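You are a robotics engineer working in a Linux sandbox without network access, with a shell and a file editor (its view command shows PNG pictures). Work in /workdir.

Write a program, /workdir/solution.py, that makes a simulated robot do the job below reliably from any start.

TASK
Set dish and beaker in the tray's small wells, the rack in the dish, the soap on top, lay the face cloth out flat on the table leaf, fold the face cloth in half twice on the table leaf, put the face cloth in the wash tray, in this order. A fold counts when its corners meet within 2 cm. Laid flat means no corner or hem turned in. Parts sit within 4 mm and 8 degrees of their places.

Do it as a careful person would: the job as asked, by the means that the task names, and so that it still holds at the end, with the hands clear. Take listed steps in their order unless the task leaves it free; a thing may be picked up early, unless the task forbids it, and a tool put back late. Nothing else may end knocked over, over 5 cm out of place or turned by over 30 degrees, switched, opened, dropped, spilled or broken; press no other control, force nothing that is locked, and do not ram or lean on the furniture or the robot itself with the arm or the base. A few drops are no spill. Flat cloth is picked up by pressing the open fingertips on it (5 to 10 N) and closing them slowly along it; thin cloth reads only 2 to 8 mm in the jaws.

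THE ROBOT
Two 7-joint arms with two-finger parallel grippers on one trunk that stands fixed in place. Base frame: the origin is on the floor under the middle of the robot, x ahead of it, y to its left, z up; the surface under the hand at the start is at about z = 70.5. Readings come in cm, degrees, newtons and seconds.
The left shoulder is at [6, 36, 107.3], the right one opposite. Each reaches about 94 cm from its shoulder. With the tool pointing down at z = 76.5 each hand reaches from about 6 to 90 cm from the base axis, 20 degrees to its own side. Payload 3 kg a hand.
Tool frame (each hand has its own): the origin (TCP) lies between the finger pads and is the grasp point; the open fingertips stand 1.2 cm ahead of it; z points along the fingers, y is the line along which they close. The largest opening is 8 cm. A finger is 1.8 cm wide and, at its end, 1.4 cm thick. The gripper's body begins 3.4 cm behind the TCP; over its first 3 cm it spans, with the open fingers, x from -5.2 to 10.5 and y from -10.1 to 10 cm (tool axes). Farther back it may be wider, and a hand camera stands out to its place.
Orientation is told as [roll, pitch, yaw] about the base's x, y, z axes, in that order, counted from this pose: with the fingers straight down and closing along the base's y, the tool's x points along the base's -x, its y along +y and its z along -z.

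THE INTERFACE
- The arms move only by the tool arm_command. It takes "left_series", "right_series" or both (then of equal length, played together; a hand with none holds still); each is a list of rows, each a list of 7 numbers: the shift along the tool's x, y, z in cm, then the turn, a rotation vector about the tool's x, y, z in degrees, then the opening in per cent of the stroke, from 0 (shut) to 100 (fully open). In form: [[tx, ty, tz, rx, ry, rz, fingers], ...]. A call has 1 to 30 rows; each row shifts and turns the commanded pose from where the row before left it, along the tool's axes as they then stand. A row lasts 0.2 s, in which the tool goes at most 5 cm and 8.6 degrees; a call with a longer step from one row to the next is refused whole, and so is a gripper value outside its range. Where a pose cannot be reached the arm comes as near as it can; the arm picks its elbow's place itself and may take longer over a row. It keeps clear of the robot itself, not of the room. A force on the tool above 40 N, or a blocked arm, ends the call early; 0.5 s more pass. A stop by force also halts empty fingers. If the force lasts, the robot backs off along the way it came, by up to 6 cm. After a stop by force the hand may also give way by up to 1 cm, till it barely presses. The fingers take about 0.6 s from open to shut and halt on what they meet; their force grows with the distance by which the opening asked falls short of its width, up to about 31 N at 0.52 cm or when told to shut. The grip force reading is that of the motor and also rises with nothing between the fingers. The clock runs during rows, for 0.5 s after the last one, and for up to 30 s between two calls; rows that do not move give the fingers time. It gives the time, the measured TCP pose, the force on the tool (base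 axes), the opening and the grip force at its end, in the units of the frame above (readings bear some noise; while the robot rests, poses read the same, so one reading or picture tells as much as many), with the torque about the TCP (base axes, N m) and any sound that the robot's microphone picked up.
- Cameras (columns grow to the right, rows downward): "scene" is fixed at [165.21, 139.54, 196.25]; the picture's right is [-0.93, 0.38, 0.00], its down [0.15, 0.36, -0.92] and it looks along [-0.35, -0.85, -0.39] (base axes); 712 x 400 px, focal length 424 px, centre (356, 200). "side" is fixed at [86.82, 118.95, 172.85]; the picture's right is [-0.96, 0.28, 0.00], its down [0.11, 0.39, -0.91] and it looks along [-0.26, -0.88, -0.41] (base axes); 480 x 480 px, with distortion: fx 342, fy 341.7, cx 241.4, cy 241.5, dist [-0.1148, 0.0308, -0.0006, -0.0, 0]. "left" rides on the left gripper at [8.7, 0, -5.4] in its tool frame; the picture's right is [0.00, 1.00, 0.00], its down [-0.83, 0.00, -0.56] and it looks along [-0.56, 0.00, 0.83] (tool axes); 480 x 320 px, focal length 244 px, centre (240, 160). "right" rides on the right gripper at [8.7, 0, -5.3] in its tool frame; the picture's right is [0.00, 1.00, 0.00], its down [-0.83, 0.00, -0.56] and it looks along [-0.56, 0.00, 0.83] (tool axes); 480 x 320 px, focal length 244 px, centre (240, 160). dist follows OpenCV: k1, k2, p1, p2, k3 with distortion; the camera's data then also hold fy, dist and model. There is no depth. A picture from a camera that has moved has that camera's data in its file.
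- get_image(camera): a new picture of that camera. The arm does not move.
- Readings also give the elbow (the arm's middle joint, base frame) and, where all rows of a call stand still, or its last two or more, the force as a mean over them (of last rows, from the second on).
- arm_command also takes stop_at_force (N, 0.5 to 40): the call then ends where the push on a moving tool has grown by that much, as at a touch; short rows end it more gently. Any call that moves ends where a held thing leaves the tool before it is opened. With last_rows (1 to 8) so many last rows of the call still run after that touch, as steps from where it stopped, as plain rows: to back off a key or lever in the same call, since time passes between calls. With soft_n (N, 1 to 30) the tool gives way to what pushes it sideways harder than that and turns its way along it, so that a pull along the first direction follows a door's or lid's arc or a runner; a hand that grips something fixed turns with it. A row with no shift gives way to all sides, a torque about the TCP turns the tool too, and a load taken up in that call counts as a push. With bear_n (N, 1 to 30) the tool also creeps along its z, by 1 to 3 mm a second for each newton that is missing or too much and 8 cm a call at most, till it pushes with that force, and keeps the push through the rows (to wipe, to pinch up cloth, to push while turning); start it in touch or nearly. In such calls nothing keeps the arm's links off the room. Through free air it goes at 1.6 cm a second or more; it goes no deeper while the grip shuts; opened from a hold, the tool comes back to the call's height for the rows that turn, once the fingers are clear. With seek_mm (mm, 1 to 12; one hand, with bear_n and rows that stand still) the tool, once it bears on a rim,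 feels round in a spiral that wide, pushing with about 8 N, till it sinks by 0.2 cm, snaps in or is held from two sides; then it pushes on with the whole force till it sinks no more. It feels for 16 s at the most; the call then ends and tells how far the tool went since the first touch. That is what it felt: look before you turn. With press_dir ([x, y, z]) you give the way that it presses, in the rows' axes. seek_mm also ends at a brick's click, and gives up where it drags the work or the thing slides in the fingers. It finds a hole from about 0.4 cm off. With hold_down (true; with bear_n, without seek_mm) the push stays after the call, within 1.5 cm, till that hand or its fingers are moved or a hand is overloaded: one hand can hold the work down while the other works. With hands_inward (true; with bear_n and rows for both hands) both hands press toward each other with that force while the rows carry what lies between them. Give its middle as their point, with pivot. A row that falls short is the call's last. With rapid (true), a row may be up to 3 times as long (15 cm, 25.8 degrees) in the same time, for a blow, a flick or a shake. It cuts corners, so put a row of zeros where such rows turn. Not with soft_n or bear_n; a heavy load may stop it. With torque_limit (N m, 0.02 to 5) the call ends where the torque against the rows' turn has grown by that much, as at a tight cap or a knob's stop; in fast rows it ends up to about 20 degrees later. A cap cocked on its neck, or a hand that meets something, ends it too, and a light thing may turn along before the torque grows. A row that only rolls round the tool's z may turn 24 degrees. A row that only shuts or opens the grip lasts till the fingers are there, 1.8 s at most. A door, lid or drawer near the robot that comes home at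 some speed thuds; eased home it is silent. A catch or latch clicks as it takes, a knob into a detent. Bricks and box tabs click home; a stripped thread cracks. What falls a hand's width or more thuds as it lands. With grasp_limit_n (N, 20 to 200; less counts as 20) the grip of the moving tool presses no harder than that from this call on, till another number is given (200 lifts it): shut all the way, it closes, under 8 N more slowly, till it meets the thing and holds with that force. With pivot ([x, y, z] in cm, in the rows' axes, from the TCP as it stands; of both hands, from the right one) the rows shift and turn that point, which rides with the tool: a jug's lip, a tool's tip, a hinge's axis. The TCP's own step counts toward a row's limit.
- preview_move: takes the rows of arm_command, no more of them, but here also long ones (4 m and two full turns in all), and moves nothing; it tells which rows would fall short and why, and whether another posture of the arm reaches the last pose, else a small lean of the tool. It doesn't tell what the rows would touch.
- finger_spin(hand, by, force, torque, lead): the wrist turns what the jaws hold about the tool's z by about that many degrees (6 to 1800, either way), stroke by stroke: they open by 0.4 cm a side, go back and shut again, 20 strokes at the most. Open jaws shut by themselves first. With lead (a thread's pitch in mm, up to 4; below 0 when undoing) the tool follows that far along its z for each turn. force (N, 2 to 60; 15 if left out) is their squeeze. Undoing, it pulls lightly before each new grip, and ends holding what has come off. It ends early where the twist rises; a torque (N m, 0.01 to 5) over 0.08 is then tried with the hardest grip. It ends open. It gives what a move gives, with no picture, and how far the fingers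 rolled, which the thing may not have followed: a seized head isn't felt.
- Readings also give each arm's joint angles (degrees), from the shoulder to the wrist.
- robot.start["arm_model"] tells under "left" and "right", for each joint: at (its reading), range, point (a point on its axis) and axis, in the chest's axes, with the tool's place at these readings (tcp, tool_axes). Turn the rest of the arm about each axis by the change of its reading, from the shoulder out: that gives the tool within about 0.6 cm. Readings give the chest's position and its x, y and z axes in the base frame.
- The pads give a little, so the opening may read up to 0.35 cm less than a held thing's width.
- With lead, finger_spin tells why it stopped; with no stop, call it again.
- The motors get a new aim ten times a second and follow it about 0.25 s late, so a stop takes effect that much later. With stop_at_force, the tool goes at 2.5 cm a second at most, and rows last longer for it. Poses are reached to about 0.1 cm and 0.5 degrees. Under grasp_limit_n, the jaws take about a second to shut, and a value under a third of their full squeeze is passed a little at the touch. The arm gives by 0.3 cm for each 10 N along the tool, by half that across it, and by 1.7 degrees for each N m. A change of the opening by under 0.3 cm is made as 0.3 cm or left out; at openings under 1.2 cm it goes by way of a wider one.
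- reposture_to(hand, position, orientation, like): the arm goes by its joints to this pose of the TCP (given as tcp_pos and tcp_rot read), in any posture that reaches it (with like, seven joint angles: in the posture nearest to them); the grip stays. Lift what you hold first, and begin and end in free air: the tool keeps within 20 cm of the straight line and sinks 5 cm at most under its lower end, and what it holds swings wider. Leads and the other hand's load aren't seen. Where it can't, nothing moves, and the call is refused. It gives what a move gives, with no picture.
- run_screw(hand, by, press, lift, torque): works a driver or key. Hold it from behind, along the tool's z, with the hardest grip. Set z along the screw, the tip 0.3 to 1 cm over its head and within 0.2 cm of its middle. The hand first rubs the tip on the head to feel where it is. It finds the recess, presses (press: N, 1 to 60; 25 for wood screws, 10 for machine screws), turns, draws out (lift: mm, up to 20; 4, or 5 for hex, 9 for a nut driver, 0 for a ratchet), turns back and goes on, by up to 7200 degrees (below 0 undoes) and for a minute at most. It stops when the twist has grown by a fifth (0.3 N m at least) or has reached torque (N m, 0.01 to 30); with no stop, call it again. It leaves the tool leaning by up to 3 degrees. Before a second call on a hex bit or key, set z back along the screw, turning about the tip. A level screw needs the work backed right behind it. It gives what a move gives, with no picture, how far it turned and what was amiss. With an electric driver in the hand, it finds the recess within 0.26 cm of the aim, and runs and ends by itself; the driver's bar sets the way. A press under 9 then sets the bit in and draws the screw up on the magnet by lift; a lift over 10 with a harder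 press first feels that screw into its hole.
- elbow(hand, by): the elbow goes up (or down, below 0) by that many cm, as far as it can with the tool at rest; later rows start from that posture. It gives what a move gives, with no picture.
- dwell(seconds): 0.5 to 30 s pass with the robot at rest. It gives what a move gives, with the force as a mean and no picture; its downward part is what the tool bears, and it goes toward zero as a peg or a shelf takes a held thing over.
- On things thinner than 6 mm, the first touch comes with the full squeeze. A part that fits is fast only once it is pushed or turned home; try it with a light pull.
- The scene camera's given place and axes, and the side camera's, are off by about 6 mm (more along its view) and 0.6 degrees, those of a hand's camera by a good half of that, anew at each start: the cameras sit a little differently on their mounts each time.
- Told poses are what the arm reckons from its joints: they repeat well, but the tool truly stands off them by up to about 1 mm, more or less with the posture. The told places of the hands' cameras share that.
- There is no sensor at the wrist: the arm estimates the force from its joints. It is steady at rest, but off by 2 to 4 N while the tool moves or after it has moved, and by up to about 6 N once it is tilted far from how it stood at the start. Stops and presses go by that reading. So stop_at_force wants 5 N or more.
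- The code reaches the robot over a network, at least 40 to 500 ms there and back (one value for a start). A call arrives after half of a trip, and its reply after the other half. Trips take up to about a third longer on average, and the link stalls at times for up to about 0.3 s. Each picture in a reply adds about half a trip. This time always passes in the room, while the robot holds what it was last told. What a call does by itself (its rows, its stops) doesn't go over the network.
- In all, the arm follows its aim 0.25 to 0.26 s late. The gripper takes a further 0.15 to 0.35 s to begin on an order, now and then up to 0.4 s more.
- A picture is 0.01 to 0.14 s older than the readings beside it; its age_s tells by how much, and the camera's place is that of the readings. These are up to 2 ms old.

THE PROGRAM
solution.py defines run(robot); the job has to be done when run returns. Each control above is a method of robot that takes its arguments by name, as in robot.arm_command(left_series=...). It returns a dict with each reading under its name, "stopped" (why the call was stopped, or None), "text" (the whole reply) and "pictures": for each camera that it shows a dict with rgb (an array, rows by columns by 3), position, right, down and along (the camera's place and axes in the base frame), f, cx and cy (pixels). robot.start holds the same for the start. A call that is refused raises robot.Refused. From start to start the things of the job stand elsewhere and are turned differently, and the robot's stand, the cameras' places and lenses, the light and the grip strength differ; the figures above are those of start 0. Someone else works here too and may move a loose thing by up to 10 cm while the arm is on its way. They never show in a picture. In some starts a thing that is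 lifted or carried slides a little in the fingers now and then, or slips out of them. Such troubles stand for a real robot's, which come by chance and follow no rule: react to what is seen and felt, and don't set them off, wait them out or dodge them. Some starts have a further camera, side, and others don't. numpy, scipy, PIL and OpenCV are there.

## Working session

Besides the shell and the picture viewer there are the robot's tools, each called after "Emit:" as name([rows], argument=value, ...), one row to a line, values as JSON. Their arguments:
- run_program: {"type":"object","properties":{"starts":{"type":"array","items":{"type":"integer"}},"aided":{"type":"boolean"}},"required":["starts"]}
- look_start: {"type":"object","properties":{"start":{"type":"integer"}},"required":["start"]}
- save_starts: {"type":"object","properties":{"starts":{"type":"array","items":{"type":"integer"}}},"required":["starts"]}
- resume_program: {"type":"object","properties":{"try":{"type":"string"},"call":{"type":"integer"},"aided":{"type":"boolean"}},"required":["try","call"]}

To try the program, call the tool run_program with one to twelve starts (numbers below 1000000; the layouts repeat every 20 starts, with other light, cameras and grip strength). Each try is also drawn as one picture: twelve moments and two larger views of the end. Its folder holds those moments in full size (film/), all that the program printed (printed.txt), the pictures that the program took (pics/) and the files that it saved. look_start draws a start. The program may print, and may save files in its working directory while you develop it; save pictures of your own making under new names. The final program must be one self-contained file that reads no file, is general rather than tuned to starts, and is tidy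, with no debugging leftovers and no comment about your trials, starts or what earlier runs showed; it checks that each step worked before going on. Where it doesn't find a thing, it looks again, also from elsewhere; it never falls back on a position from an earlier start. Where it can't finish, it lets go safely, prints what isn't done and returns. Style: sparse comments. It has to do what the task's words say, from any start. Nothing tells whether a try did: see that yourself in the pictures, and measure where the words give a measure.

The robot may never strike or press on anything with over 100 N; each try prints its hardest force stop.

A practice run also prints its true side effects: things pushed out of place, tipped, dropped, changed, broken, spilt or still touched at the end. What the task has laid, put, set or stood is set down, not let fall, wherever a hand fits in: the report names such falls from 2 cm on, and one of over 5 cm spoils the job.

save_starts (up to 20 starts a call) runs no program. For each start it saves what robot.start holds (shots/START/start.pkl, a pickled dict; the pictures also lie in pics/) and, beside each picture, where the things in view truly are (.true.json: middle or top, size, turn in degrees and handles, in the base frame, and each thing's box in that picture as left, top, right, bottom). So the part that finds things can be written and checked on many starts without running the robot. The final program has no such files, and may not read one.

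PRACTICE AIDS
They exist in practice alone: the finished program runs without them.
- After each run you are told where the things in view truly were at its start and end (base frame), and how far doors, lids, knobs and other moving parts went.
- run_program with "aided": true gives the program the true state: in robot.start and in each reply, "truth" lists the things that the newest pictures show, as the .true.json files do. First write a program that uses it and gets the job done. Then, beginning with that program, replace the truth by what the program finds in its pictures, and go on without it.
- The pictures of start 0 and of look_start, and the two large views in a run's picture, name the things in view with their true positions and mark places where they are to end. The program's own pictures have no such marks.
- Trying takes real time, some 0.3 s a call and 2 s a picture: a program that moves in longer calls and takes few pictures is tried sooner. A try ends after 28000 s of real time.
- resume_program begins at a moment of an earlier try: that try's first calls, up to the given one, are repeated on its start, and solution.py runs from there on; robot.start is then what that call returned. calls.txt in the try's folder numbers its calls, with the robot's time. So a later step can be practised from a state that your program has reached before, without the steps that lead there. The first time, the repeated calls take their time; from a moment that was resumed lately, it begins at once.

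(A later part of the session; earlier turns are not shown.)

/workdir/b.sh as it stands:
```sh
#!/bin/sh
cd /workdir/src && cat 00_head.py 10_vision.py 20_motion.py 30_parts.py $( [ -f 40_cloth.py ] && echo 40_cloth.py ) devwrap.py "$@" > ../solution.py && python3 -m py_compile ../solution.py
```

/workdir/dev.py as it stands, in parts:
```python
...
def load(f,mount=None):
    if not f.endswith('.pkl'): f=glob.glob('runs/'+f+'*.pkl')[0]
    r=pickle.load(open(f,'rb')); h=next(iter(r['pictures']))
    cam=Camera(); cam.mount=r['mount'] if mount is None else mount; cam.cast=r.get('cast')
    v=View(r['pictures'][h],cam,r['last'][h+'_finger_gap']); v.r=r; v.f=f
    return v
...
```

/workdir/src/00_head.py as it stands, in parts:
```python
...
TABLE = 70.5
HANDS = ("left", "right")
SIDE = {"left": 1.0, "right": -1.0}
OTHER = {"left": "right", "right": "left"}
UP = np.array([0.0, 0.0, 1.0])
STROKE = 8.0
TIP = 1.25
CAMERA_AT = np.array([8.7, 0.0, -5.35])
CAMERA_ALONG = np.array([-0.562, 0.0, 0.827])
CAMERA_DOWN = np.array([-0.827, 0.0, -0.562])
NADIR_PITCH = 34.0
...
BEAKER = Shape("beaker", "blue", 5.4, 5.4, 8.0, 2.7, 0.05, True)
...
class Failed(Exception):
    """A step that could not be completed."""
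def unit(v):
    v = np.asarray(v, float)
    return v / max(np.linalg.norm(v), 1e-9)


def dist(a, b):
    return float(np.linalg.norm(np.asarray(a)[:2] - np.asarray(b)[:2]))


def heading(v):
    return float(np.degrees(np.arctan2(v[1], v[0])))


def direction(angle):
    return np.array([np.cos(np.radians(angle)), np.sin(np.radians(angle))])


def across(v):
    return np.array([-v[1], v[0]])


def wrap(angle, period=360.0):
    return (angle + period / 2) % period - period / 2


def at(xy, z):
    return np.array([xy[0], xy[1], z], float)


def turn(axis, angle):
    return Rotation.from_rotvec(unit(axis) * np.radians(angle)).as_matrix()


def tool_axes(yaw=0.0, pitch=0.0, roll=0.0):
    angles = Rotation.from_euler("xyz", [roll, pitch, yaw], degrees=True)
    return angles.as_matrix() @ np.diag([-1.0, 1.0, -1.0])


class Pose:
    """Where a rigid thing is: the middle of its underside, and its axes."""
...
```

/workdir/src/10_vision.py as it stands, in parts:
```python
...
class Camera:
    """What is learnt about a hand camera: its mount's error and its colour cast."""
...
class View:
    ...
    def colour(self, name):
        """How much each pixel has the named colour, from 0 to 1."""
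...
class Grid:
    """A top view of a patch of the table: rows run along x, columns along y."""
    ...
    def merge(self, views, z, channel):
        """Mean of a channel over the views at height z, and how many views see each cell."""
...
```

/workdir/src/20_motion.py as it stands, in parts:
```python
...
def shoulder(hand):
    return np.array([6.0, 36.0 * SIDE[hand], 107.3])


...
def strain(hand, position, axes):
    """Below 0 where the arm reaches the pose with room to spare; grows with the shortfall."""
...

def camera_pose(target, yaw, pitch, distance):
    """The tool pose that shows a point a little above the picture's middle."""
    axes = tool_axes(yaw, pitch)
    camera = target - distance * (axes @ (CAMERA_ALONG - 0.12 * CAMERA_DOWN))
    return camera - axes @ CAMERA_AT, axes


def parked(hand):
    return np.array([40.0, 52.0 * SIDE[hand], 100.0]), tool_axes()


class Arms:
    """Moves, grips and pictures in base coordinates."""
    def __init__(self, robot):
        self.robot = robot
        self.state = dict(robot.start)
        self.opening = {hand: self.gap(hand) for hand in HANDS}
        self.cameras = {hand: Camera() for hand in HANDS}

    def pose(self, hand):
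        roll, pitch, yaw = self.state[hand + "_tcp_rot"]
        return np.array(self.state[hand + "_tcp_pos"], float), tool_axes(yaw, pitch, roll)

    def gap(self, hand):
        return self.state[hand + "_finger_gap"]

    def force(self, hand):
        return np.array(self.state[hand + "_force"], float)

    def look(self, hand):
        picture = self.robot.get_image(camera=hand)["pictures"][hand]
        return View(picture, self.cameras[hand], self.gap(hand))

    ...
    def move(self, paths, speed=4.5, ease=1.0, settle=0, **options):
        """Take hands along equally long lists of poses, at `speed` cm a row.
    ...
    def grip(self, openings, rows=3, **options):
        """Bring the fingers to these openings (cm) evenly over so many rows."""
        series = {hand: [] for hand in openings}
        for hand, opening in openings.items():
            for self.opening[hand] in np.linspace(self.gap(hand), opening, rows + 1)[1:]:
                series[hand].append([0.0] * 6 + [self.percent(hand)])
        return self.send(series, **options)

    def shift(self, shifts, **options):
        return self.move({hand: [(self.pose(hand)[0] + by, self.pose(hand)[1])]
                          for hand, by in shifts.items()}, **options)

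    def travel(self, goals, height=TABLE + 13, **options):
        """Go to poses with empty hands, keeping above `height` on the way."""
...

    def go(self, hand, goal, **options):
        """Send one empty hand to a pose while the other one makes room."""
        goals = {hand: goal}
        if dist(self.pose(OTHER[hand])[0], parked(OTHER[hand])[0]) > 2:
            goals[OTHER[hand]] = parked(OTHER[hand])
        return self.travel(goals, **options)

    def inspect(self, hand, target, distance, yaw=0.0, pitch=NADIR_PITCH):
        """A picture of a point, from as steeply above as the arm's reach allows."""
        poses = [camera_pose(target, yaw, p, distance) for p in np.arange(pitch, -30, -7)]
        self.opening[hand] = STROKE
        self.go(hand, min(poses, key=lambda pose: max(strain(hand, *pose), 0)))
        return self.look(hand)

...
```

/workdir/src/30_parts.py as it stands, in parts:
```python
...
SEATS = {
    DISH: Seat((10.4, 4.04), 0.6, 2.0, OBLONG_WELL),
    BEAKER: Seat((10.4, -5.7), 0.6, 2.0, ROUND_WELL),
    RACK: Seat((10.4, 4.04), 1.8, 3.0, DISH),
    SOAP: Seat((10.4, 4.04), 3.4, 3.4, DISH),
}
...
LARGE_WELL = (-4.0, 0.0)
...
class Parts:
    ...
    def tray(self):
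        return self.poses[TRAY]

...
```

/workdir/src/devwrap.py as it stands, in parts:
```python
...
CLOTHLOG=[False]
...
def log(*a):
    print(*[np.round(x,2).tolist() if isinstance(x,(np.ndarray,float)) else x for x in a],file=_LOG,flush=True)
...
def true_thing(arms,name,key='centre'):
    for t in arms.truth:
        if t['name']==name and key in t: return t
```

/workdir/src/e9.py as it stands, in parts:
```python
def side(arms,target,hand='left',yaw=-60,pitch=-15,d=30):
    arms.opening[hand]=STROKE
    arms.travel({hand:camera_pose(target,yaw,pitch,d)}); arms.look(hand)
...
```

View /workdir/v/a.png

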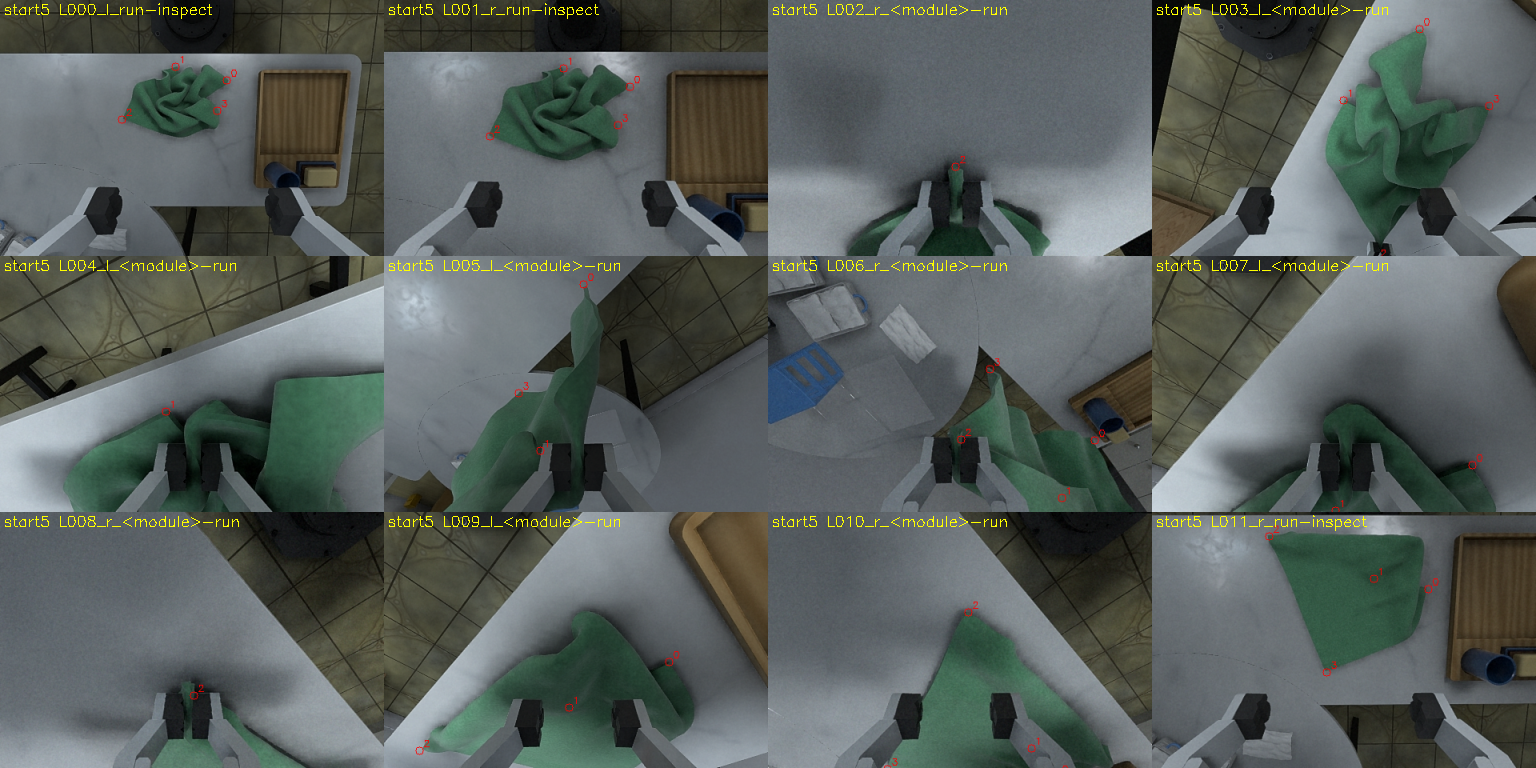

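```bash
cd /workdir && cp src/40_cloth.py src/old40.txt && cat > src/40_cloth.py <<'E'
# ---------------------------------------------------------------- the face cloth: seeing it

CLOTH_SIDE = 29.7
LAYER = 0.4

# A point of the cloth's outline: `along` is its place on the way round, `flaw` grows
# the less it looks like one of the cloth's own corners lying flat.
Corner = namedtuple("Corner", "tip outward angle along flaw")


def line_through(points):
    middle = points.mean(axis=0)
    way = np.linalg.svd(points - middle)[2][0]
    return middle, way * np.sign(way @ (points[-1] - points[0]) or 1)


def meeting(first, second):
    """Where two lines, each a point and a direction, cross."""
    normal = across(second[1])
    return first[0] + first[1] * ((second[0] - first[0]) @ normal) / (first[1] @ normal or 1e-9)


class Patch:
    """The cloth's outline at height z, as far as the views agree on it."""

    SPACING = 0.25

    def __init__(self, views, low, high, z):
        self.grid = grid = Grid(low, high, 0.15)
        green, seen = grid.merge(views, z, lambda v: v.colour("green"))
        green = cv2.GaussianBlur((green * (seen > 0.5)).astype(np.float32), (0, 0), 1)
        solid = (green > np.where(seen > 1.5, 0.62, 0.5)).astype(np.uint8)
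        contours = cv2.findContours(solid, cv2.RETR_EXTERNAL, cv2.CHAIN_APPROX_NONE)[0]
        contour = max(contours, key=cv2.contourArea, default=np.zeros((1, 1, 2), np.int32))
        self.mask = cv2.fillPoly(np.zeros_like(solid), [contour], 1) > 0
        self.area = self.mask.sum() * grid.step ** 2
        self.middle = grid.xy[self.mask].mean(axis=0)
        self.whole = bool((seen[ndimage.binary_dilation(self.mask, iterations=4)] > 0.5).all())
        first, last = (grid.merge([view], z, lambda v: v.colour("green"))[0] for view in (views[0], views[-1]))
        self.parallax = abs(first - last) * (seen > 1.9)
        light = np.log(grid.merge(views, z, lambda v: v.smooth[..., 1])[0] + 0.02).astype(np.float32)
        self.shading = cv2.GaussianBlur(light, (0, 0), 1.5)
        self.inner = ndimage.binary_erosion(self.mask, iterations=5)

        points = ndimage.gaussian_filter1d(grid.low + grid.step * contour[:, 0, ::-1], 1.5, axis=0, mode="wrap")
        if (across(points.T).T * np.roll(points, -1, axis=0)).sum() < 0:
            points = points[::-1]
        closed = np.vstack([points, points[:1]])
        way = np.r_[0, np.cumsum(np.linalg.norm(np.diff(closed, axis=0), axis=1))]
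        self.length = way[-1]
        self.along = np.arange(0, self.length + 1e-6, self.SPACING)
        self.points = np.c_[np.interp(self.along, way, closed[:, 0]), np.interp(self.along, way, closed[:, 1])]
        back, ahead = self.points - self.point(self.along - 1.25), self.point(self.along + 1.25) - self.points
        self.bend = np.degrees(np.arctan2((across(back.T).T * ahead).sum(axis=1), (back * ahead).sum(axis=1)))

    def point(self, along):
        return self.points[np.round(np.asarray(along) / self.SPACING).astype(int) % len(self.points)]

    def features(self, along):
        """The outline near a place, read as two straight sides that meet."""
        spot = self.point(along)
        sides = [self.point(along + sign * np.linspace(0.8, 3.8, 13)) for sign in (-1, 1)]
        lines = [line_through(side) for side in sides]
        angle = (heading(lines[0][1]) - heading(lines[1][1])) % 360
        tip = meeting(*lines) if 35 < angle < 135 else spot
        wavy = max(abs((side - middle) @ across(way)).max() for side, (middle, way) in zip(sides, lines))
        radius = np.linalg.norm(self.grid.xy - spot, axis=2)
        raised = self.parallax[radius < 3.5].sum() * self.grid.step ** 2 / 7
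        shades = self.shading[self.inner & (radius < 4.5)]
        return (tip if dist(tip, spot) < 0.9 else spot, -direction(heading(lines[1][1]) + angle / 2), angle,
                dist(tip, spot), wavy, raised, shades.std() if len(shades) > 20 else 0.3)

    def corner_at(self, along):
        tip, outward, angle, blunt, wavy, raised, uneven = self.features(along)
        flaw = (min(max(abs(angle - 88) - 8, 0) / 15, 2.5) + 2 * min(max(blunt - 0.6, 0), 0.7)
                + 4 * max(wavy - 0.12, 0) + 2 * max(raised - 0.2, 0) + 6 * max(uneven - 0.06, 0))
        return Corner(tip, outward, angle, along, flaw)

    def corners(self):
        bend = ndimage.gaussian_filter1d(self.bend, 1, mode="wrap")
        peaks = (bend == ndimage.maximum_filter1d(bend, 15, mode="wrap")) & (bend > 35)
        return [self.corner_at(along) for along in self.along[peaks]]

    def kinks(self, first, second):
        """The length of the shorter way round between two corners, and its sharpest bend."""
        span = wrap(second.along - first.along, self.length)
        inside = abs(wrap(self.along - first.along - span / 2, self.length)) < abs(span) / 2 - 2.5
        return abs(span), abs(self.bend[inside]).max(initial=0)

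    def quad(self):
        """The corners of the four-sided figure that fits the outline, and the worst misfit.

        They run near left, near right, far right, far left.
        """
        box = cv2.boxPoints(cv2.minAreaRect(self.points.astype(np.float32))).astype(float)
        box = np.array(sorted(box, key=lambda p: (heading(p - box.mean(axis=0)) - 90) % 360))
        for _ in range(2):
            lines = []
            for start, end in zip(box, np.roll(box, -1, axis=0)):
                way, length = unit(end - start), dist(start, end)
                place, depth = (self.points - start) @ way, (self.points - start) @ across(way)
                near = (abs(place - length / 2) < length / 2 - 1.2) & (depth < 3)
                lines.append(line_through(self.points[near]) if near.sum() > 5 else (start, way))
            box = np.array([meeting(lines[k - 1], lines[k]) for k in range(4)])
        rim = np.linspace(box, np.roll(box, -1, axis=0), 40).reshape(-1, 1, 2)
        gaps = np.linalg.norm(rim - self.points, axis=2)
        return box, max(gaps.min(axis=1).max(), gaps.min(axis=0).max())


def side_lengths(quad):
    """Of the near, right, far and left sides."""
    return np.linalg.norm(np.roll(quad, -1, axis=0) - quad, axis=1)


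# ---------------------------------------------------------------- the face cloth: handling it

# How far in from the edge a pinch is made, how wide it starts, and through how many layers.
Pinch = namedtuple("Pinch", "inset opening layers")
CORNER_PINCH = Pinch(2.2, 3.8, 1)
END_PINCH = Pinch(3.0, 5.0, 2)
SPINE_PINCH = Pinch(3.9, 6.5, 4)
TOUCH = TABLE + TIP + 0.3
HANG = TABLE + 33.5
TAUT_WIDTH = 25.5


def facing(outward):
    """Tool axes that close across this direction, with the camera on its side."""
    return tool_axes(heading(outward) + 180)


def corner_grip(corner):
    return at(corner.tip - CORNER_PINCH.inset * corner.outward, TOUCH), facing(corner.outward)


def within_reach(hand, position, axes):
    """The pose, leant toward the shoulder if the arm would be stretched too far."""
    hinge = at(across(position[:2] - shoulder(hand)[:2]), 0)
    poses = [(position, turn(hinge, -lean) @ axes) for lean in range(0, 31, 5)]
    return min(poses, key=lambda pose: max(strain(hand, *pose), 0))


def arm_gap(positions):
    """Least distance, seen from above, between one hand and the other hand's arm."""
    return min(np.linalg.norm(np.linspace(shoulder(hand), positions[hand], 30)[:, :2]
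                              - positions[OTHER[hand]][:2], axis=1).min() for hand in HANDS)


def arch(start, end, height):
    """Points of a half wave from one point over to another."""
    angles = np.linspace(0, np.pi, 11)[1:]
    shares = (1 - np.cos(angles)) / 4 + angles / (2 * np.pi)
    return start + np.outer(shares, end - start) + np.outer(height * np.sin(angles), UP)


class Cloth:
    """Spreads, folds and stows the face cloth."""

    def __init__(self, arms, tray):
        self.arms, self.tray = arms, tray
        self.home = tray.foot[:2] + (1.0, -33.0)
        self.middle = self.home + (-6, 4)

    # ---- looking

    def views_of(self, spot, distance):
        """Pictures of a spot from both sides."""
        arms, target = self.arms, at(spot + (2, 0), TABLE)
        arms.opening.update(left=STROKE, right=STROKE)
        poses = {hand: vantage(hand, target, distance, 0, NADIR_PITCH, -SIDE[hand] * 26) for hand in HANDS}
        arms.reach(poses)
        return [arms.look(hand) for hand in HANDS]

    def overview(self, layers=1):
        """Find the whole cloth, first where it was last seen."""
        for spot in (self.middle, self.home, self.home - (0, 30), self.home + (0, 20)):
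            for _ in range(2):
                patch = Patch(self.views_of(spot, 40), spot - 40, spot + 40, TABLE + 0.3 + (layers - 1) * LAYER / 2)
                if patch.area < 60:
                    break
                if patch.whole and dist(patch.middle, spot) < 12:
                    self.middle = patch.middle
                    return patch
                spot = patch.middle
        raise Failed("the face cloth was not found")

    def close_up(self, hand, spot, layers=1):
        return Patch([self.arms.look(hand)], spot - 12, spot + 12, TABLE + 0.3 + (layers - 1) * LAYER / 2)

    # ---- gripping

    def hover(self, grips, pinch):
        self.arms.opening.update({hand: pinch.opening for hand in grips})
        goals = {hand: parked(hand) for hand in HANDS}
        goals.update({hand: (position + 8 * UP, axes) for hand, (position, axes) in grips.items()})
        return self.arms.reach(goals)

    def pinch(self, grips, pinch):
        """Press the open fingertips on the cloth and close them along it; whether all hands hold it."""
        arms, rise = self.arms, (pinch.layers - 1) * LAYER + 0.6
        arms.move({hand: [(position + (rise + 2.5) * UP, axes), (position + rise * UP, axes)]
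                   for hand, (position, axes) in grips.items()}, speed=1.5)
        arms.grip({hand: pinch.opening for hand in grips}, rows=4, bear_n=7)
        arms.grip({hand: 0 for hand in grips}, rows=3, bear_n=7)
        if all(arms.gap(hand) > 0.38 * pinch.layers - 0.18 for hand in grips):
            return True
        self.let_go(grips, pinch)
        return False

    def take_corners(self, corners):
        """Pinch a corner with each of the hands named, after a close look at it."""
        if not self.hover({hand: corner_grip(corner) for hand, corner in corners.items()}, CORNER_PINCH):
            return False
        grips = {}
        for hand, corner in corners.items():
            patch = self.close_up(hand, corner.tip)
            if patch.area < 10:
                return False
            nearest = patch.corner_at(patch.along[np.linalg.norm(patch.points - corner.tip, axis=1).argmin()])
            seen = min(patch.corners() + [nearest], key=lambda c: dist(c.tip, corner.tip) + 1.5 * (c is nearest))
            if dist(seen.tip, corner.tip) > 2 or seen.outward @ corner.outward < 0.7:
                return False
            grips[hand] = corner_grip(seen)
        return self.pinch(grips, CORNER_PINCH)

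    def let_go(self, hands, pinch):
        self.arms.grip({hand: pinch.opening - 0.8 for hand in hands}, rows=1)
        self.arms.shift({hand: 7 * UP for hand in hands}, speed=2)

    def carry(self, paths, pinch, speed=2.2):
        """Move the pinched cloth. If that ends early, set down what is still held."""
        arms = self.arms
        if arms.move(paths, speed=speed) and all(arms.gap(hand) > 0.15 for hand in paths):
            return True
        goals = {}
        for hand in paths:
            position, axes = arms.pose(hand)
            if arms.gap(hand) > 0.15:
                spot = self.on_leaf(position[:2]) if position[2] > TABLE + 10 else position
                goals[hand] = [(at(spot, min(position[2], TOUCH + 3)), axes)]
        if goals:
            arms.move(goals, speed=2.2)
        self.let_go(paths, pinch)
        return False

    def on_leaf(self, spot):
        return np.clip(spot, self.home - (9, 25), self.home + (9, 12))

    # ---- spreading

    def grip_cost(self, hand, corner):
        position, axes = corner_grip(corner)
        brink = abs(position[0] - self.home[0]) - 15.0
        crowding = max(position[1] - self.home[1] - 18.5, 13.5 - dist(position, self.tray.point([*SEATS[BEAKER].spot, 0])))
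        return corner.flaw + 3 * sum(max(excess, 0) for excess in (strain(hand, position, axes) - 1, brink, crowding))

    def best_pair(self, patch):
        """The two points of the outline, by hand, that most likely are the ends of one hem."""
        corners = patch.corners()
        corners += [patch.corner_at(along) for along in np.arange(0, patch.length, 2.0)
                    if all(abs(wrap(along - corner.along, patch.length)) > 3.5 for corner in corners)]
        corners = [corner for corner in corners if corner.angle < 200]
        costs = {hand: [self.grip_cost(hand, corner) for corner in corners] for hand in HANDS}
        options = []
        for (left, left_cost), (right, right_cost) in product(*(zip(corners, costs[hand]) for hand in HANDS)):
            room = arm_gap({"left": corner_grip(left)[0], "right": corner_grip(right)[0]})
            if room > 17:
                span, kink = patch.kinks(left, right)
                cost = min(max(abs(span - CLOTH_SIDE) - 1.5, 0) / 3, 3) + min(max(kink - 20, 0) / 25, 1.5)
                options.append((cost + left_cost + right_cost + max(21 - room, 0) / 3, {"left": left, "right": right}))
        return min(options, key=lambda option: option[0], default=(np.inf, None))

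    def pull(self, patch):
        """Draw the likeliest corner out from the heap."""
        corners = patch.corners() or [patch.corner_at(0)]
        hand, corner = min(product(HANDS, corners), key=lambda choice:
                           self.grip_cost(*choice) + dist(shoulder(choice[0]), choice[1].tip) / 200)
        if not self.take_corners({hand: corner}):
            return
        position, axes = self.arms.pose(hand)
        spots = [self.home + offset for offset in product(range(-11, 12), range(-22, 14))]
        goal = min(spots, key=lambda spot: dist(spot, position) + 3 * max(strain(hand, at(spot, TOUCH), axes), 0)
                   + 3 * max(dist(position, patch.middle) + 8 - dist(spot, patch.middle), 0))
        path = [position + 3 * UP, at(goal, TOUCH + 3.5), at(goal, TOUCH + 1)]
        if self.carry({hand: [(point, axes) for point in path]}, CORNER_PINCH):
            self.let_go([hand], CORNER_PINCH)
        self.middle = patch.middle + (goal - position[:2]) / 2

    def lay(self, patch, corners):
        """Lift the cloth by two points, draw it taut between them and sweep it down on the leaf."""
        arms = self.arms
        if not self.take_corners(corners):
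            return
        left, right = (arms.pose(hand)[0][:2] for hand in HANDS)
        sweep = 1 if across(left - right) @ (patch.middle - right) > 0 else -1

        def poses(hand, *stations):
            """For stations of: way along the sweep, height, and distance between the hands."""
            return [within_reach(hand, at(self.home + (sweep * way - 0.5, 13 - width / 2 + SIDE[hand] * width / 2), z),
                                 facing((sweep, SIDE[hand]))) for way, z, width in stations]

        def tension():
            return (arms.force("right")[1] - arms.force("left")[1]) / 2

        width = min(dist(left, right), TAUT_WIDTH - 1.5)
        lifted = {hand: [(at(arms.pose(hand)[0], TABLE + 20), arms.pose(hand)[1])] + poses(hand, (-16.5, HANG, width))
                  for hand in HANDS}
        if not self.carry(lifted, CORNER_PINCH, speed=3):
            return
        slack = None
        while slack is None or (tension() - slack < 2.2 and width < 37):
            width += 0 if slack is None else 1.0 if width < 27 else 2.0
            if not self.carry({hand: poses(hand, (-16.5, HANG, width)) for hand in HANDS}, CORNER_PINCH, 1, settle=2):
                return
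            slack = min(tension(), 1.5) if slack is None else slack
        end = 13.4 - max(width - 27, 0) / 2
        stations = (-13.5, HANG - 5, width), (end - 3.4, TOUCH + 3, width), (end, TOUCH + 0.8, width)
        if self.carry({hand: poses(hand, *stations) for hand in HANDS}, CORNER_PINCH):
            self.let_go(HANDS, CORNER_PINCH)
        self.middle = self.home

    def lies_flat(self, patch):
        """Whether the whole square shows, on the leaf and in line with it."""
        quad, misfit = patch.quad()
        return (misfit < 1.3 and abs(side_lengths(quad) - CLOTH_SIDE).max() < 1.3
                and patch.area > 0.94 * CLOTH_SIDE ** 2
                and abs(quad[:, 0] - self.home[0]).max() < 17.3 and quad[:, 1].max() < self.home[1] + 17)

    def spread(self):
        pulls = 0
        for _ in range(14):
            patch = self.overview()
            if self.lies_flat(patch):
                return patch
            cost, corners = self.best_pair(patch)
            if corners is not None and cost < (1.5, 3.0, np.inf)[min(pulls, 2)]:
                self.lay(patch, corners)
                pulls = 0
            else:
                self.pull(patch)
                pulls += 1
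        raise Failed("the face cloth could not be laid flat")

    # ---- folding

    def fold_once(self, patch):
        """Bring the far corners over to the near ones."""
        arms = self.arms
        quad = patch.quad()[0]
        ahead, left = unit(quad[2] + quad[3] - quad[0] - quad[1]), unit(quad[0] + quad[3] - quad[1] - quad[2])
        near = {"left": quad[0], "right": quad[1]}
        far = {hand: Corner(tip, unit(ahead + SIDE[hand] * left), 90, 0, 0) for hand, tip in zip(HANDS, quad[:1:-1])}
        if not self.take_corners(far):
            return False
        paths = {}
        for hand in HANDS:
            position, axes = arms.pose(hand)
            end = at(near[hand] + 3.8 * ahead - (1.7 * SIDE[hand] + 0.7) * left, TOUCH + 1.3)
            paths[hand] = [(point, axes) for point in arch(position, end, 11)]
        if not self.carry(paths, CORNER_PINCH):
            return False
        self.let_go(HANDS, CORNER_PINCH)
        self.middle = quad.mean(axis=0) - 6 * ahead
        return True

    def take_side(self, hand, quad, pinch):
        """Pinch the middle of the left side, after a close look at it."""
        middle, outward = (quad[0] + quad[3]) / 2, across(unit(quad[3] + quad[2] - quad[0] - quad[1]))
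        axes = facing(across(outward))
        if not self.hover({hand: (at(middle - pinch.inset * outward, TOUCH + 2), axes)}, pinch):
            return False
        patch = self.close_up(hand, middle, pinch.layers)
        offsets = patch.points - middle
        beyond = (offsets @ outward)[(abs(offsets @ across(outward)) < 2.5) & (abs(offsets @ outward) < 3)]
        if len(beyond) < 8 or abs(np.median(beyond)) > 1.5:
            return False
        return self.pinch({hand: (at(middle + (np.median(beyond) - pinch.inset) * outward, TOUCH), axes)}, pinch)

    def fold_again(self, patch):
        """Bring the left end over to the right one."""
        quad = patch.quad()[0]
        if not self.take_side("right", quad, END_PINCH):
            return False
        position, axes = self.arms.pose("right")
        left = unit(quad[0] + quad[3] - quad[1] - quad[2])
        end = at((quad[1] + quad[2]) / 2 + 6.6 * left, TOUCH + 2)
        if not self.carry({"right": [(point, axes) for point in arch(position, end, 10.5)]}, END_PINCH):
            return False
        self.let_go(["right"], END_PINCH)
        self.middle = quad.mean(axis=0) - 6 * left
        return True

    def stow(self, patch):
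        """Take the folded cloth by its spine and slide it over the rim into the large well."""
        if not self.take_side("left", patch.quad()[0], SPINE_PINCH):
            return False
        position, axes = self.arms.pose("left")
        well, square = self.tray.point([*LARGE_WELL, 0])[:2], tool_axes(self.tray.yaw)
        path = [(at(position[:2] + (0, 2.5), TABLE + 5.5), axes), (at(position[:2] + (0, 7), TABLE + 7), axes)]
        path += [(at(well + (0, y), z), square) for y, z in ((-14, TABLE + 7), (-2, TABLE + 7), (2.5, TABLE + 6), (3.7, TABLE + 3.8))]
        if not self.carry({"left": path}, SPINE_PINCH, speed=2):
            return False
        self.let_go(["left"], SPINE_PINCH)
        self.middle = well
        return True
E
python3 - <<'E'
import re
p='/workdir/src/40_cloth.py'; s=open(p).read()
s=s.replace('def carry(self, paths, pinch, speed=2.2):','def carry(self, paths, pinch, speed=2.2, settle=0):').replace('if arms.move(paths, speed=speed) and','if arms.move(paths, speed=speed, settle=settle) and')
open(p,'w').write(s)
p='/workdir/src/20_motion.py'; s=open(p).read()
s=s.replace('''def camera_pose(target, yaw, pitch, distance):
    """The tool pose that shows a point a little above the picture's middle."""
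    axes = tool_axes(yaw, pitch)
    camera = target - distance * (axes @ (CAMERA_ALONG - 0.12 * CAMERA_DOWN))
    return camera - axes @ CAMERA_AT, axes
''','''def vantage(hand, target, distance, yaw, pitch, roll=0.0):
    """The tool pose that shows a point from as steeply above as the arm's reach allows."""
    poses = []
    for lean in np.arange(pitch, -30, -7):
        axes = tool_axes(yaw, lean, roll)
        camera = target - distance * (axes @ (CAMERA_ALONG - 0.12 * CAMERA_DOWN))
        poses.append((camera - axes @ CAMERA_AT, axes))
    return min(poses, key=lambda pose: max(strain(hand, *pose), 0))
''')
s=s.replace('''        """A picture of a point, from as steeply above as the arm's reach allows."""
        poses = [camera_pose(target, yaw, p, distance) for p in np.arange(pitch, -30, -7)]
        self.opening[hand] = STROKE
        self.go(hand, min(poses, key=lambda pose: max(strain(hand, *pose), 0)))
''','''        self.opening[hand] = STROKE
        self.go(hand, vantage(hand, target, distance, yaw, pitch))
''')
s=s.replace('''    def go(self, hand, goal, **options):
        """Send one empty hand to a pose while the other one makes room."""
        goals = {hand: goal}
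        if dist(self.pose(OTHER[hand])[0], parked(OTHER[hand])[0]) > 2:
            goals[OTHER[hand]] = parked(OTHER[hand])
        return self.travel(goals, **options)
''','''    def reach(self, goals):
        """Travel; where the arms get in a tangle, unwind them and try once more."""
        if self.travel(goals):
            return True
        self.shift({hand: max(TABLE + 24 - self.pose(hand)[0][2], 0) * UP for hand in HANDS})
        for hand in sorted(HANDS, key=lambda hand: -SIDE[hand] * self.pose(hand)[0][1]):
            try:
                self.state.update(self.robot.reposture_to(
                    hand=hand, position=parked(hand)[0].tolist(), orientation=[0, 0, 0], like=self.easy[hand]))
            except self.robot.Refused:
                self.travel({hand: parked(hand)})
        return self.travel(goals)

    def go(self, hand, goal):
        """Send one empty hand to a pose while the other one makes room."""
        goals = {hand: goal}
        if dist(self.pose(OTHER[hand])[0], parked(OTHER[hand])[0]) > 2:
            goals[OTHER[hand]] = parked(OTHER[hand])
        return self.reach(goals)
''')
s=s.replace('''        self.cameras = {hand: Camera() for hand in HANDS}
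''','''        self.cameras = {hand: Camera() for hand in HANDS}
        self.easy = {hand: list(self.state[hand + "_joint angles"]) for hand in HANDS}
''')
open(p,'w').write(s)
E
python3 - <<'E'
import pickle
r=pickle.load(open('/workdir/shots/0/start.pkl','rb')); print(list(r.keys()))
E
grep -n "camera_pose\|\.go(" src/30_parts.py src/20_motion.py; tail -2 runs/006_start13/calls.txt; ls runs/006_start13 | tail -12
```

```text
['stopped', 'text', 'clock', 'left_tcp_pos', 'left_tcp_rot', 'left_force', 'left_wrist_torque', 'left_finger_gap', 'left_grasp_force', 'left_joint angles', 'left_elbow', 'right_tcp_pos', 'right_tcp_rot', 'right_force', 'right_wrist_torque', 'right_finger_gap', 'right_grasp_force', 'right_joint angles', 'right_elbow', 'chest position', 'chest axes', 'pictures', 'arm_model']
src/30_parts.py:164:        arms.go(hand, (position - (over + 7) * axes[:, 2], axes))
src/20_motion.py:165:        self.go(hand, vantage(hand, target, distance, yaw, pitch))
118 194.8 s get_image
119 198.4 s arm_command
L027_l_find-inspect.pkl
L028_l_seat-pick.pkl
L029_l_seat-pick.pkl
L030_l_misfit-misfit.pkl
L031_l_sits-sits.pkl
calls.txt
film
film.png
log.txt
pics
printed.txt
solution.py
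```

```bash
cd /workdir && cat > src/clog.py <<'E'
CLOTHLOG[0]=False
def tcs(arms):
    t=true_thing(arms,'face cloth','own_corners')
    return (t['own_corners'],t['lies_open']) if t else None
def _wrap(name,fmt):
    f=getattr(Cloth,name)
    def g(self,*a,**k):
        r=f(self,*a,**k); log('##',name,*fmt(self,a,r)); return r
    setattr(Cloth,name,g)
def cstr(c): return '(%.1f,%.1f a%d f%.1f)'%(*c.tip,c.angle,c.flaw)
def _ov(s,a,r):
    q,m=r.quad(); return ['n%d'%s.arms.n,'area %d'%r.area,q.round(1).tolist(),side_lengths(q).round(1).tolist(),'misfit %.1f'%m,'TRUE',tcs(s.arms)]
_wrap('overview',_ov)
_wrap('best_pair',lambda s,a,r:['%.1f'%r[0],r[1] and {h:cstr(c) for h,c in r[1].items()},[cstr(c) for c in a[0].corners()]])
_wrap('take_corners',lambda s,a,r:[r,{h:(cstr(c),s.arms.gap(h)) for h,c in a[0].items()}])
_wrap('take_side',lambda s,a,r:[r,s.arms.gap(a[0]),s.arms.pose(a[0])[0]])
_wrap('carry',lambda s,a,r:[r,[s.arms.pose(h)[0].round(1).tolist() for h in a[0]]])
for n in('pull','lay','fold_once','fold_again','stow'): _wrap(n,lambda s,a,r:[r,'t%d'%s.arms.state['clock']])
def cloth_stage(cl):
    for attempt in range(2):
        p=cl.spread()
        if not cl.fold_once(p): continue
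        p=cl.overview(2)
        if not cl.fold_again(p): continue
        p=cl.overview(4)
        cl.stow(p); cl.overview(4); break
    print('done',cl.arms.state['clock'],int(time.time()-_T0))
E
cat > res.py <<'E'
import sys,glob,pickle,json,numpy as np
run=sys.argv[1]; s=int(run.split('start')[1])%20
M={}
for f in sorted(glob.glob(f'runs/{run}/L*.pkl')):
    r=pickle.load(open(f,'rb')); M[next(iter(r['pictures']))]=(r['mount'].round(4).tolist(),None if r['cast'] is None else r['cast'].round(4).tolist())
st=pickle.load(open(f'shots/{s}/start.pkl','rb'))
tray=[t for f in glob.glob(f'shots/{s}/pics/*.true.json') for t in json.load(open(f))['things'] if t['name']=='wash tray' and 'centre' in t][0]['centre']
open('src/r0.py','w').write(f'''def restore(robot):
    arms=Arms(robot); arms.truth=[]
    for h,(m,c) in {M}.items(): arms.cameras[h].mount[:]=m; arms.cameras[h].cast=None if c is None else np.array(c)
    arms.easy={ {h:list(st[h+"_joint angles"]) for h in("left","right")} }
    return Cloth(arms,Pose(({tray[0]-0.05},{tray[1]},TABLE),0.))
''')
E
cat > src/e11.py <<'E'
def run(robot): cloth_stage(restore(robot))
E
python3 res.py 006_start13; cat src/r0.py | cut -c1-250; ./b.sh r0.py clog.py e11.py
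cat >> dev.py <<'E'
exec(open('src/20_motion.py').read()); exec(open('src/30_parts.py').read()); exec(open('src/40_cloth.py').read())
def tcorn(v):
    for t in v.r.get('truth',[]):
        if t['name']=='face cloth': return np.array(t['own_corners'])
E
python3 - <<'E'
import os; os.chdir('/workdir')
exec(open('dev.py').read())
for fs,z,tr in ((['008_start5/L000','008_start5/L001'],70.8,(54.5,26.5)),(['008_start5/L011'],70.8,(54.5,26.5)),(['009_start9/L000'],70.8,(59.5,21.5)),(['010_start9/L000'],71,(59.5,21.5)),(['010_start9/L006'],71.4,(59.5,21.5))):
    vs=[load(f) for f in fs]; C=tcorn(vs[0]); t=time.time()
    P=Patch(vs,C[:,:2].mean(0)-40,C[:,:2].mean(0)+40,z); t1=time.time()-t
    cl=Cloth(None,Pose((*tr,70.5),0.)); bp=cl.best_pair(P)
    print(fs,'%.1f %.1f'%(t1,time.time()-t),C.tolist(),P.whole,round(P.area),cl.lies_flat(P)); q,m=P.quad(); print('  quad',q.round(1).tolist(),round(m,1))
    for c in P.corners(): print('   ',c.tip.round(1),round(c.flaw,1),np.round(P.features(c.along)[2:],2))
    print('  pair',round(bp[0],1),{h:c.tip.round(1) for h,c in (bp[1] or {}).items()})
E
```

```text
def restore(robot):
    arms=Arms(robot); arms.truth=[]
    for h,(m,c) in {'left': ([0.0411, 0.2538, -0.4359, -0.0206, 0.277, 0.1517], [-0.0738999992609024, 0.04259999841451645]), 'right': ([0.0, 0.0, 0.0, 0.0, 0.0, 0.0], [-0.09790000319480896, 0.06319999694824219])}.items(): arms.cameras[h].mount[:]=m; 
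    arms.easy={'left': [12.1, 6.1, 7.3, 114.8, -0.9, 59.2, 19.8], 'right': [1.7, -20.0, 4.7, 143.5, 1.9, 56.5, 5.1]}
    return Cloth(arms,Pose((44.45,16.5,TABLE),0.))
['008_start5/L000', '008_start5/L001'] 0.1 0.3 [[42.3, 8.6, 70.8], [39.1, -3.6, 71.0], [51.5, -17.1, 70.8], [49.4, 6.2, 71.6]] True 291 False
  quad [[38.8, 7.3], [41.7, -11.6], [53.1, -18.0], [55.4, 4.2]] 2.3
    [38.8  3.8] 2.8 [1.0776e+02 4.0000e-01 4.8000e-01 3.8000e-01 1.0000e-01]
    [39.4 -0.9] 5.2 [1.7449e+02 0.0000e+00 4.8000e-01 4.7000e-01 1.7000e-01]
    [39.2 -4.2] 5.1 [149.65   0.     0.48   0.45   0.16]
    [39.9 -6.6] 5.2 [149.5    0.     0.5    0.51   0.16]
    [ 51.3 -17. ] 0.1 [8.435e+01 3.700e-01 3.000e-02 2.500e-01 3.000e-02]
    [53.3  6.4] 2.1 [97.08  0.65  0.17  0.42  0.28]
    [42.3  8.8] 1.7 [6.721e+01 6.800e-01 5.000e-02 4.800e-01 8.000e-02]
  pair 4.1 {'left': array([53.3,  6.4]), 'right': array([ 51.3, -17. ])}
['008_start5/L011'] 0.1 0.2 [[49.9, 10.6, 70.8], [47.9, -0.3, 71.0], [40.1, -20.7, 71.2], [67.1, -10.0, 70.8]] True 602 False
  quad [[40.0, 8.8], [39.4, -20.9], [67.6, -9.9], [57.5, 9.7]] 1.1
    [ 40.  -21.2] 0.8 [70.5   0.47  0.1   0.    0.08]
    [ 66.8 -10.3] 0.0 [9.204e+01 3.100e-01 2.000e-02 0.000e+00 1.000e-02]
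    [50. 10.] 3.6 [1.638e+02 0.000e+00 3.800e-01 0.000e+00 8.000e-02]
    [40.2  9.2] 0.1 [9.714e+01 5.800e-01 1.300e-01 0.000e+00 6.000e-02]
  pair 0.8 {'left': array([ 66.8, -10.3]), 'right': array([ 40. , -21.2])}
['009_start9/L000'] 0.1 0.3 [[46.4, 2.6, 70.8], [46.5, -27.1, 71.0], [75.6, -26.6, 71.4], [76.1, 2.2, 70.8]] False 856 True
  quad [[46.3, 2.5], [46.7, -27.4], [75.2, -26.3], [75.7, 2.4]] 0.5
    [ 46.8 -26.9] 0.0 [9.34e+01 1.20e-01 5.00e-02 0.00e+00 2.00e-02]
    [ 75.1 -26.3] 0.9 [9.547e+01 6.600e-01 3.100e-01 0.000e+00 4.000e-02]
    [75.9  2.3] 0.0 [8.969e+01 2.600e-01 7.000e-02 0.000e+00 2.000e-02]
    [46.5  2.5] 0.0 [8.926e+01 3.100e-01 5.000e-02 0.000e+00 2.000e-02]
  pair 0.0 {'left': array([46.5,  2.5]), 'right': array([ 46.8, -26.9])}
['010_start9/L000'] 0.1 0.2 [[47.6, 2.4, 70.8], [47.3, -27.0, 70.8], [45.2, -26.2, 71.7], [46.1, 2.7, 71.4]] True 454 False
  quad [[46.2, 2.6], [45.5, -26.5], [60.7, -27.4], [61.1, 2.7]] 0.4
    [ 45.2 -26.1] 0.2 [9.859e+01 2.000e-01 6.000e-02 0.000e+00 2.000e-02]
    [ 61.1 -27.6] 0.3 [7.746e+01 6.700e-01 7.000e-02 0.000e+00 3.000e-02]
    [61.2  2.9] 0.0 [8.121e+01 5.500e-01 8.000e-02 0.000e+00 1.000e-02]
    [46.1  2.6] 0.0 [9.197e+01 1.900e-01 7.000e-02 0.000e+00 2.000e-02]
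  pair 0.2 {'left': array([46.1,  2.6]), 'right': array([ 45.2, -26.1])}
['010_start9/L006'] 0.1 0.2 [[47.2, -27.7, 71.7], [47.3, -25.1, 70.8], [45.1, -24.4, 71.3], [46.2, -29.9, 70.8]] False 254 False
  quad [[45.4, -11.9], [46.1, -29.5], [60.7, -28.5], [60.7, -12.5]] 1.0
    [ 46.7 -29.5] 0.0 [9.159e+01 2.200e-01 8.000e-02 0.000e+00 6.000e-02]
    [ 61.  -28.9] 0.1 [8.0e+01 3.9e-01 1.6e-01 0.0e+00 2.0e-02]
    [ 60.8 -13.2] 0.5 [1.0368e+02 4.0000e-01 7.0000e-02 0.0000e+00 6.0000e-02]
    [ 45.5 -12.6] 0.7 [9.831e+01 5.400e-01 2.700e-01 0.000e+00 2.000e-02]
    [ 45.4 -23.8] 2.5 [1.6187e+02 0.0000e+00 1.2000e-01 0.0000e+00 3.0000e-02]
  pair 3.3 {'left': array([ 60.8, -13.2]), 'right': array([ 46.7, -29.5])}
```

Emit:
resume_program(try="006_start13", call=119, aided=true)

```text
start 13: the program ran to its end; ended at 633 s after 182 calls; force stops 2, the hardest at 59 N; side effects: none; picture: runs/013_start13/film.png
truly, at the start (base frame, cm): soap dish middle [59.4, -0.6, 71.7], turned -80.0 degrees; soap rack middle [43.1, -28.0, 71.3], turned -179.0 degrees; bar of soap middle [55.2, -10.6, 71.6], turned -14.0 degrees; beaker middle [47.3, -0.5, 74.5], turned -101.0 degrees; face cloth middle [35.7, -7.6, 72.5], its own corners [[32.5, 2.8, 70.8], [27.8, -7.3, 71.0], [39.8, -22.0, 70.8], [36.3, 2.8, 70.8]], 35% lying open; table leaf top [45.5, -29.5, 70.5], turned -90.0 degrees; wash tray top [40.5, 16.5, 71.1], turned -90.0 degrees; wash tray middle [44.5, 16.5, 71.5], turned -90.0 degrees; cotton wipe middle [74.0, -33.3, 70.7], its own corners [[69.9, -38.3, 70.6], [76.4, -39.0, 70.8], [78.0, -28.3, 70.6], [71.5, -27.6, 70.7]], 100% lying open
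truly, at the end (base frame, cm): soap dish middle [54.9, 20.5, 72.3], turned -90.0 degrees; soap rack middle [54.9, 20.5, 73.1], turned -90.0 degrees; bar of soap middle [54.9, 20.6, 75.0], turned -90.0 degrees; beaker middle [54.8, 10.8, 75.1], turned -98.0 degrees; face cloth middle [40.3, 15.9, 72.8], its own corners [[37.5, 8.2, 73.3], [36.4, 9.8, 75.4], [35.5, 8.1, 71.4], [39.3, 8.6, 72.8]], 22% lying open; table leaf top [45.5, -29.5, 70.5], turned -90.0 degrees; wash tray top [40.5, 16.5, 71.1], turned -90.0 degrees; wash tray middle [44.5, 16.5, 71.5], turned -90.0 degrees
done 631.7 1721
```

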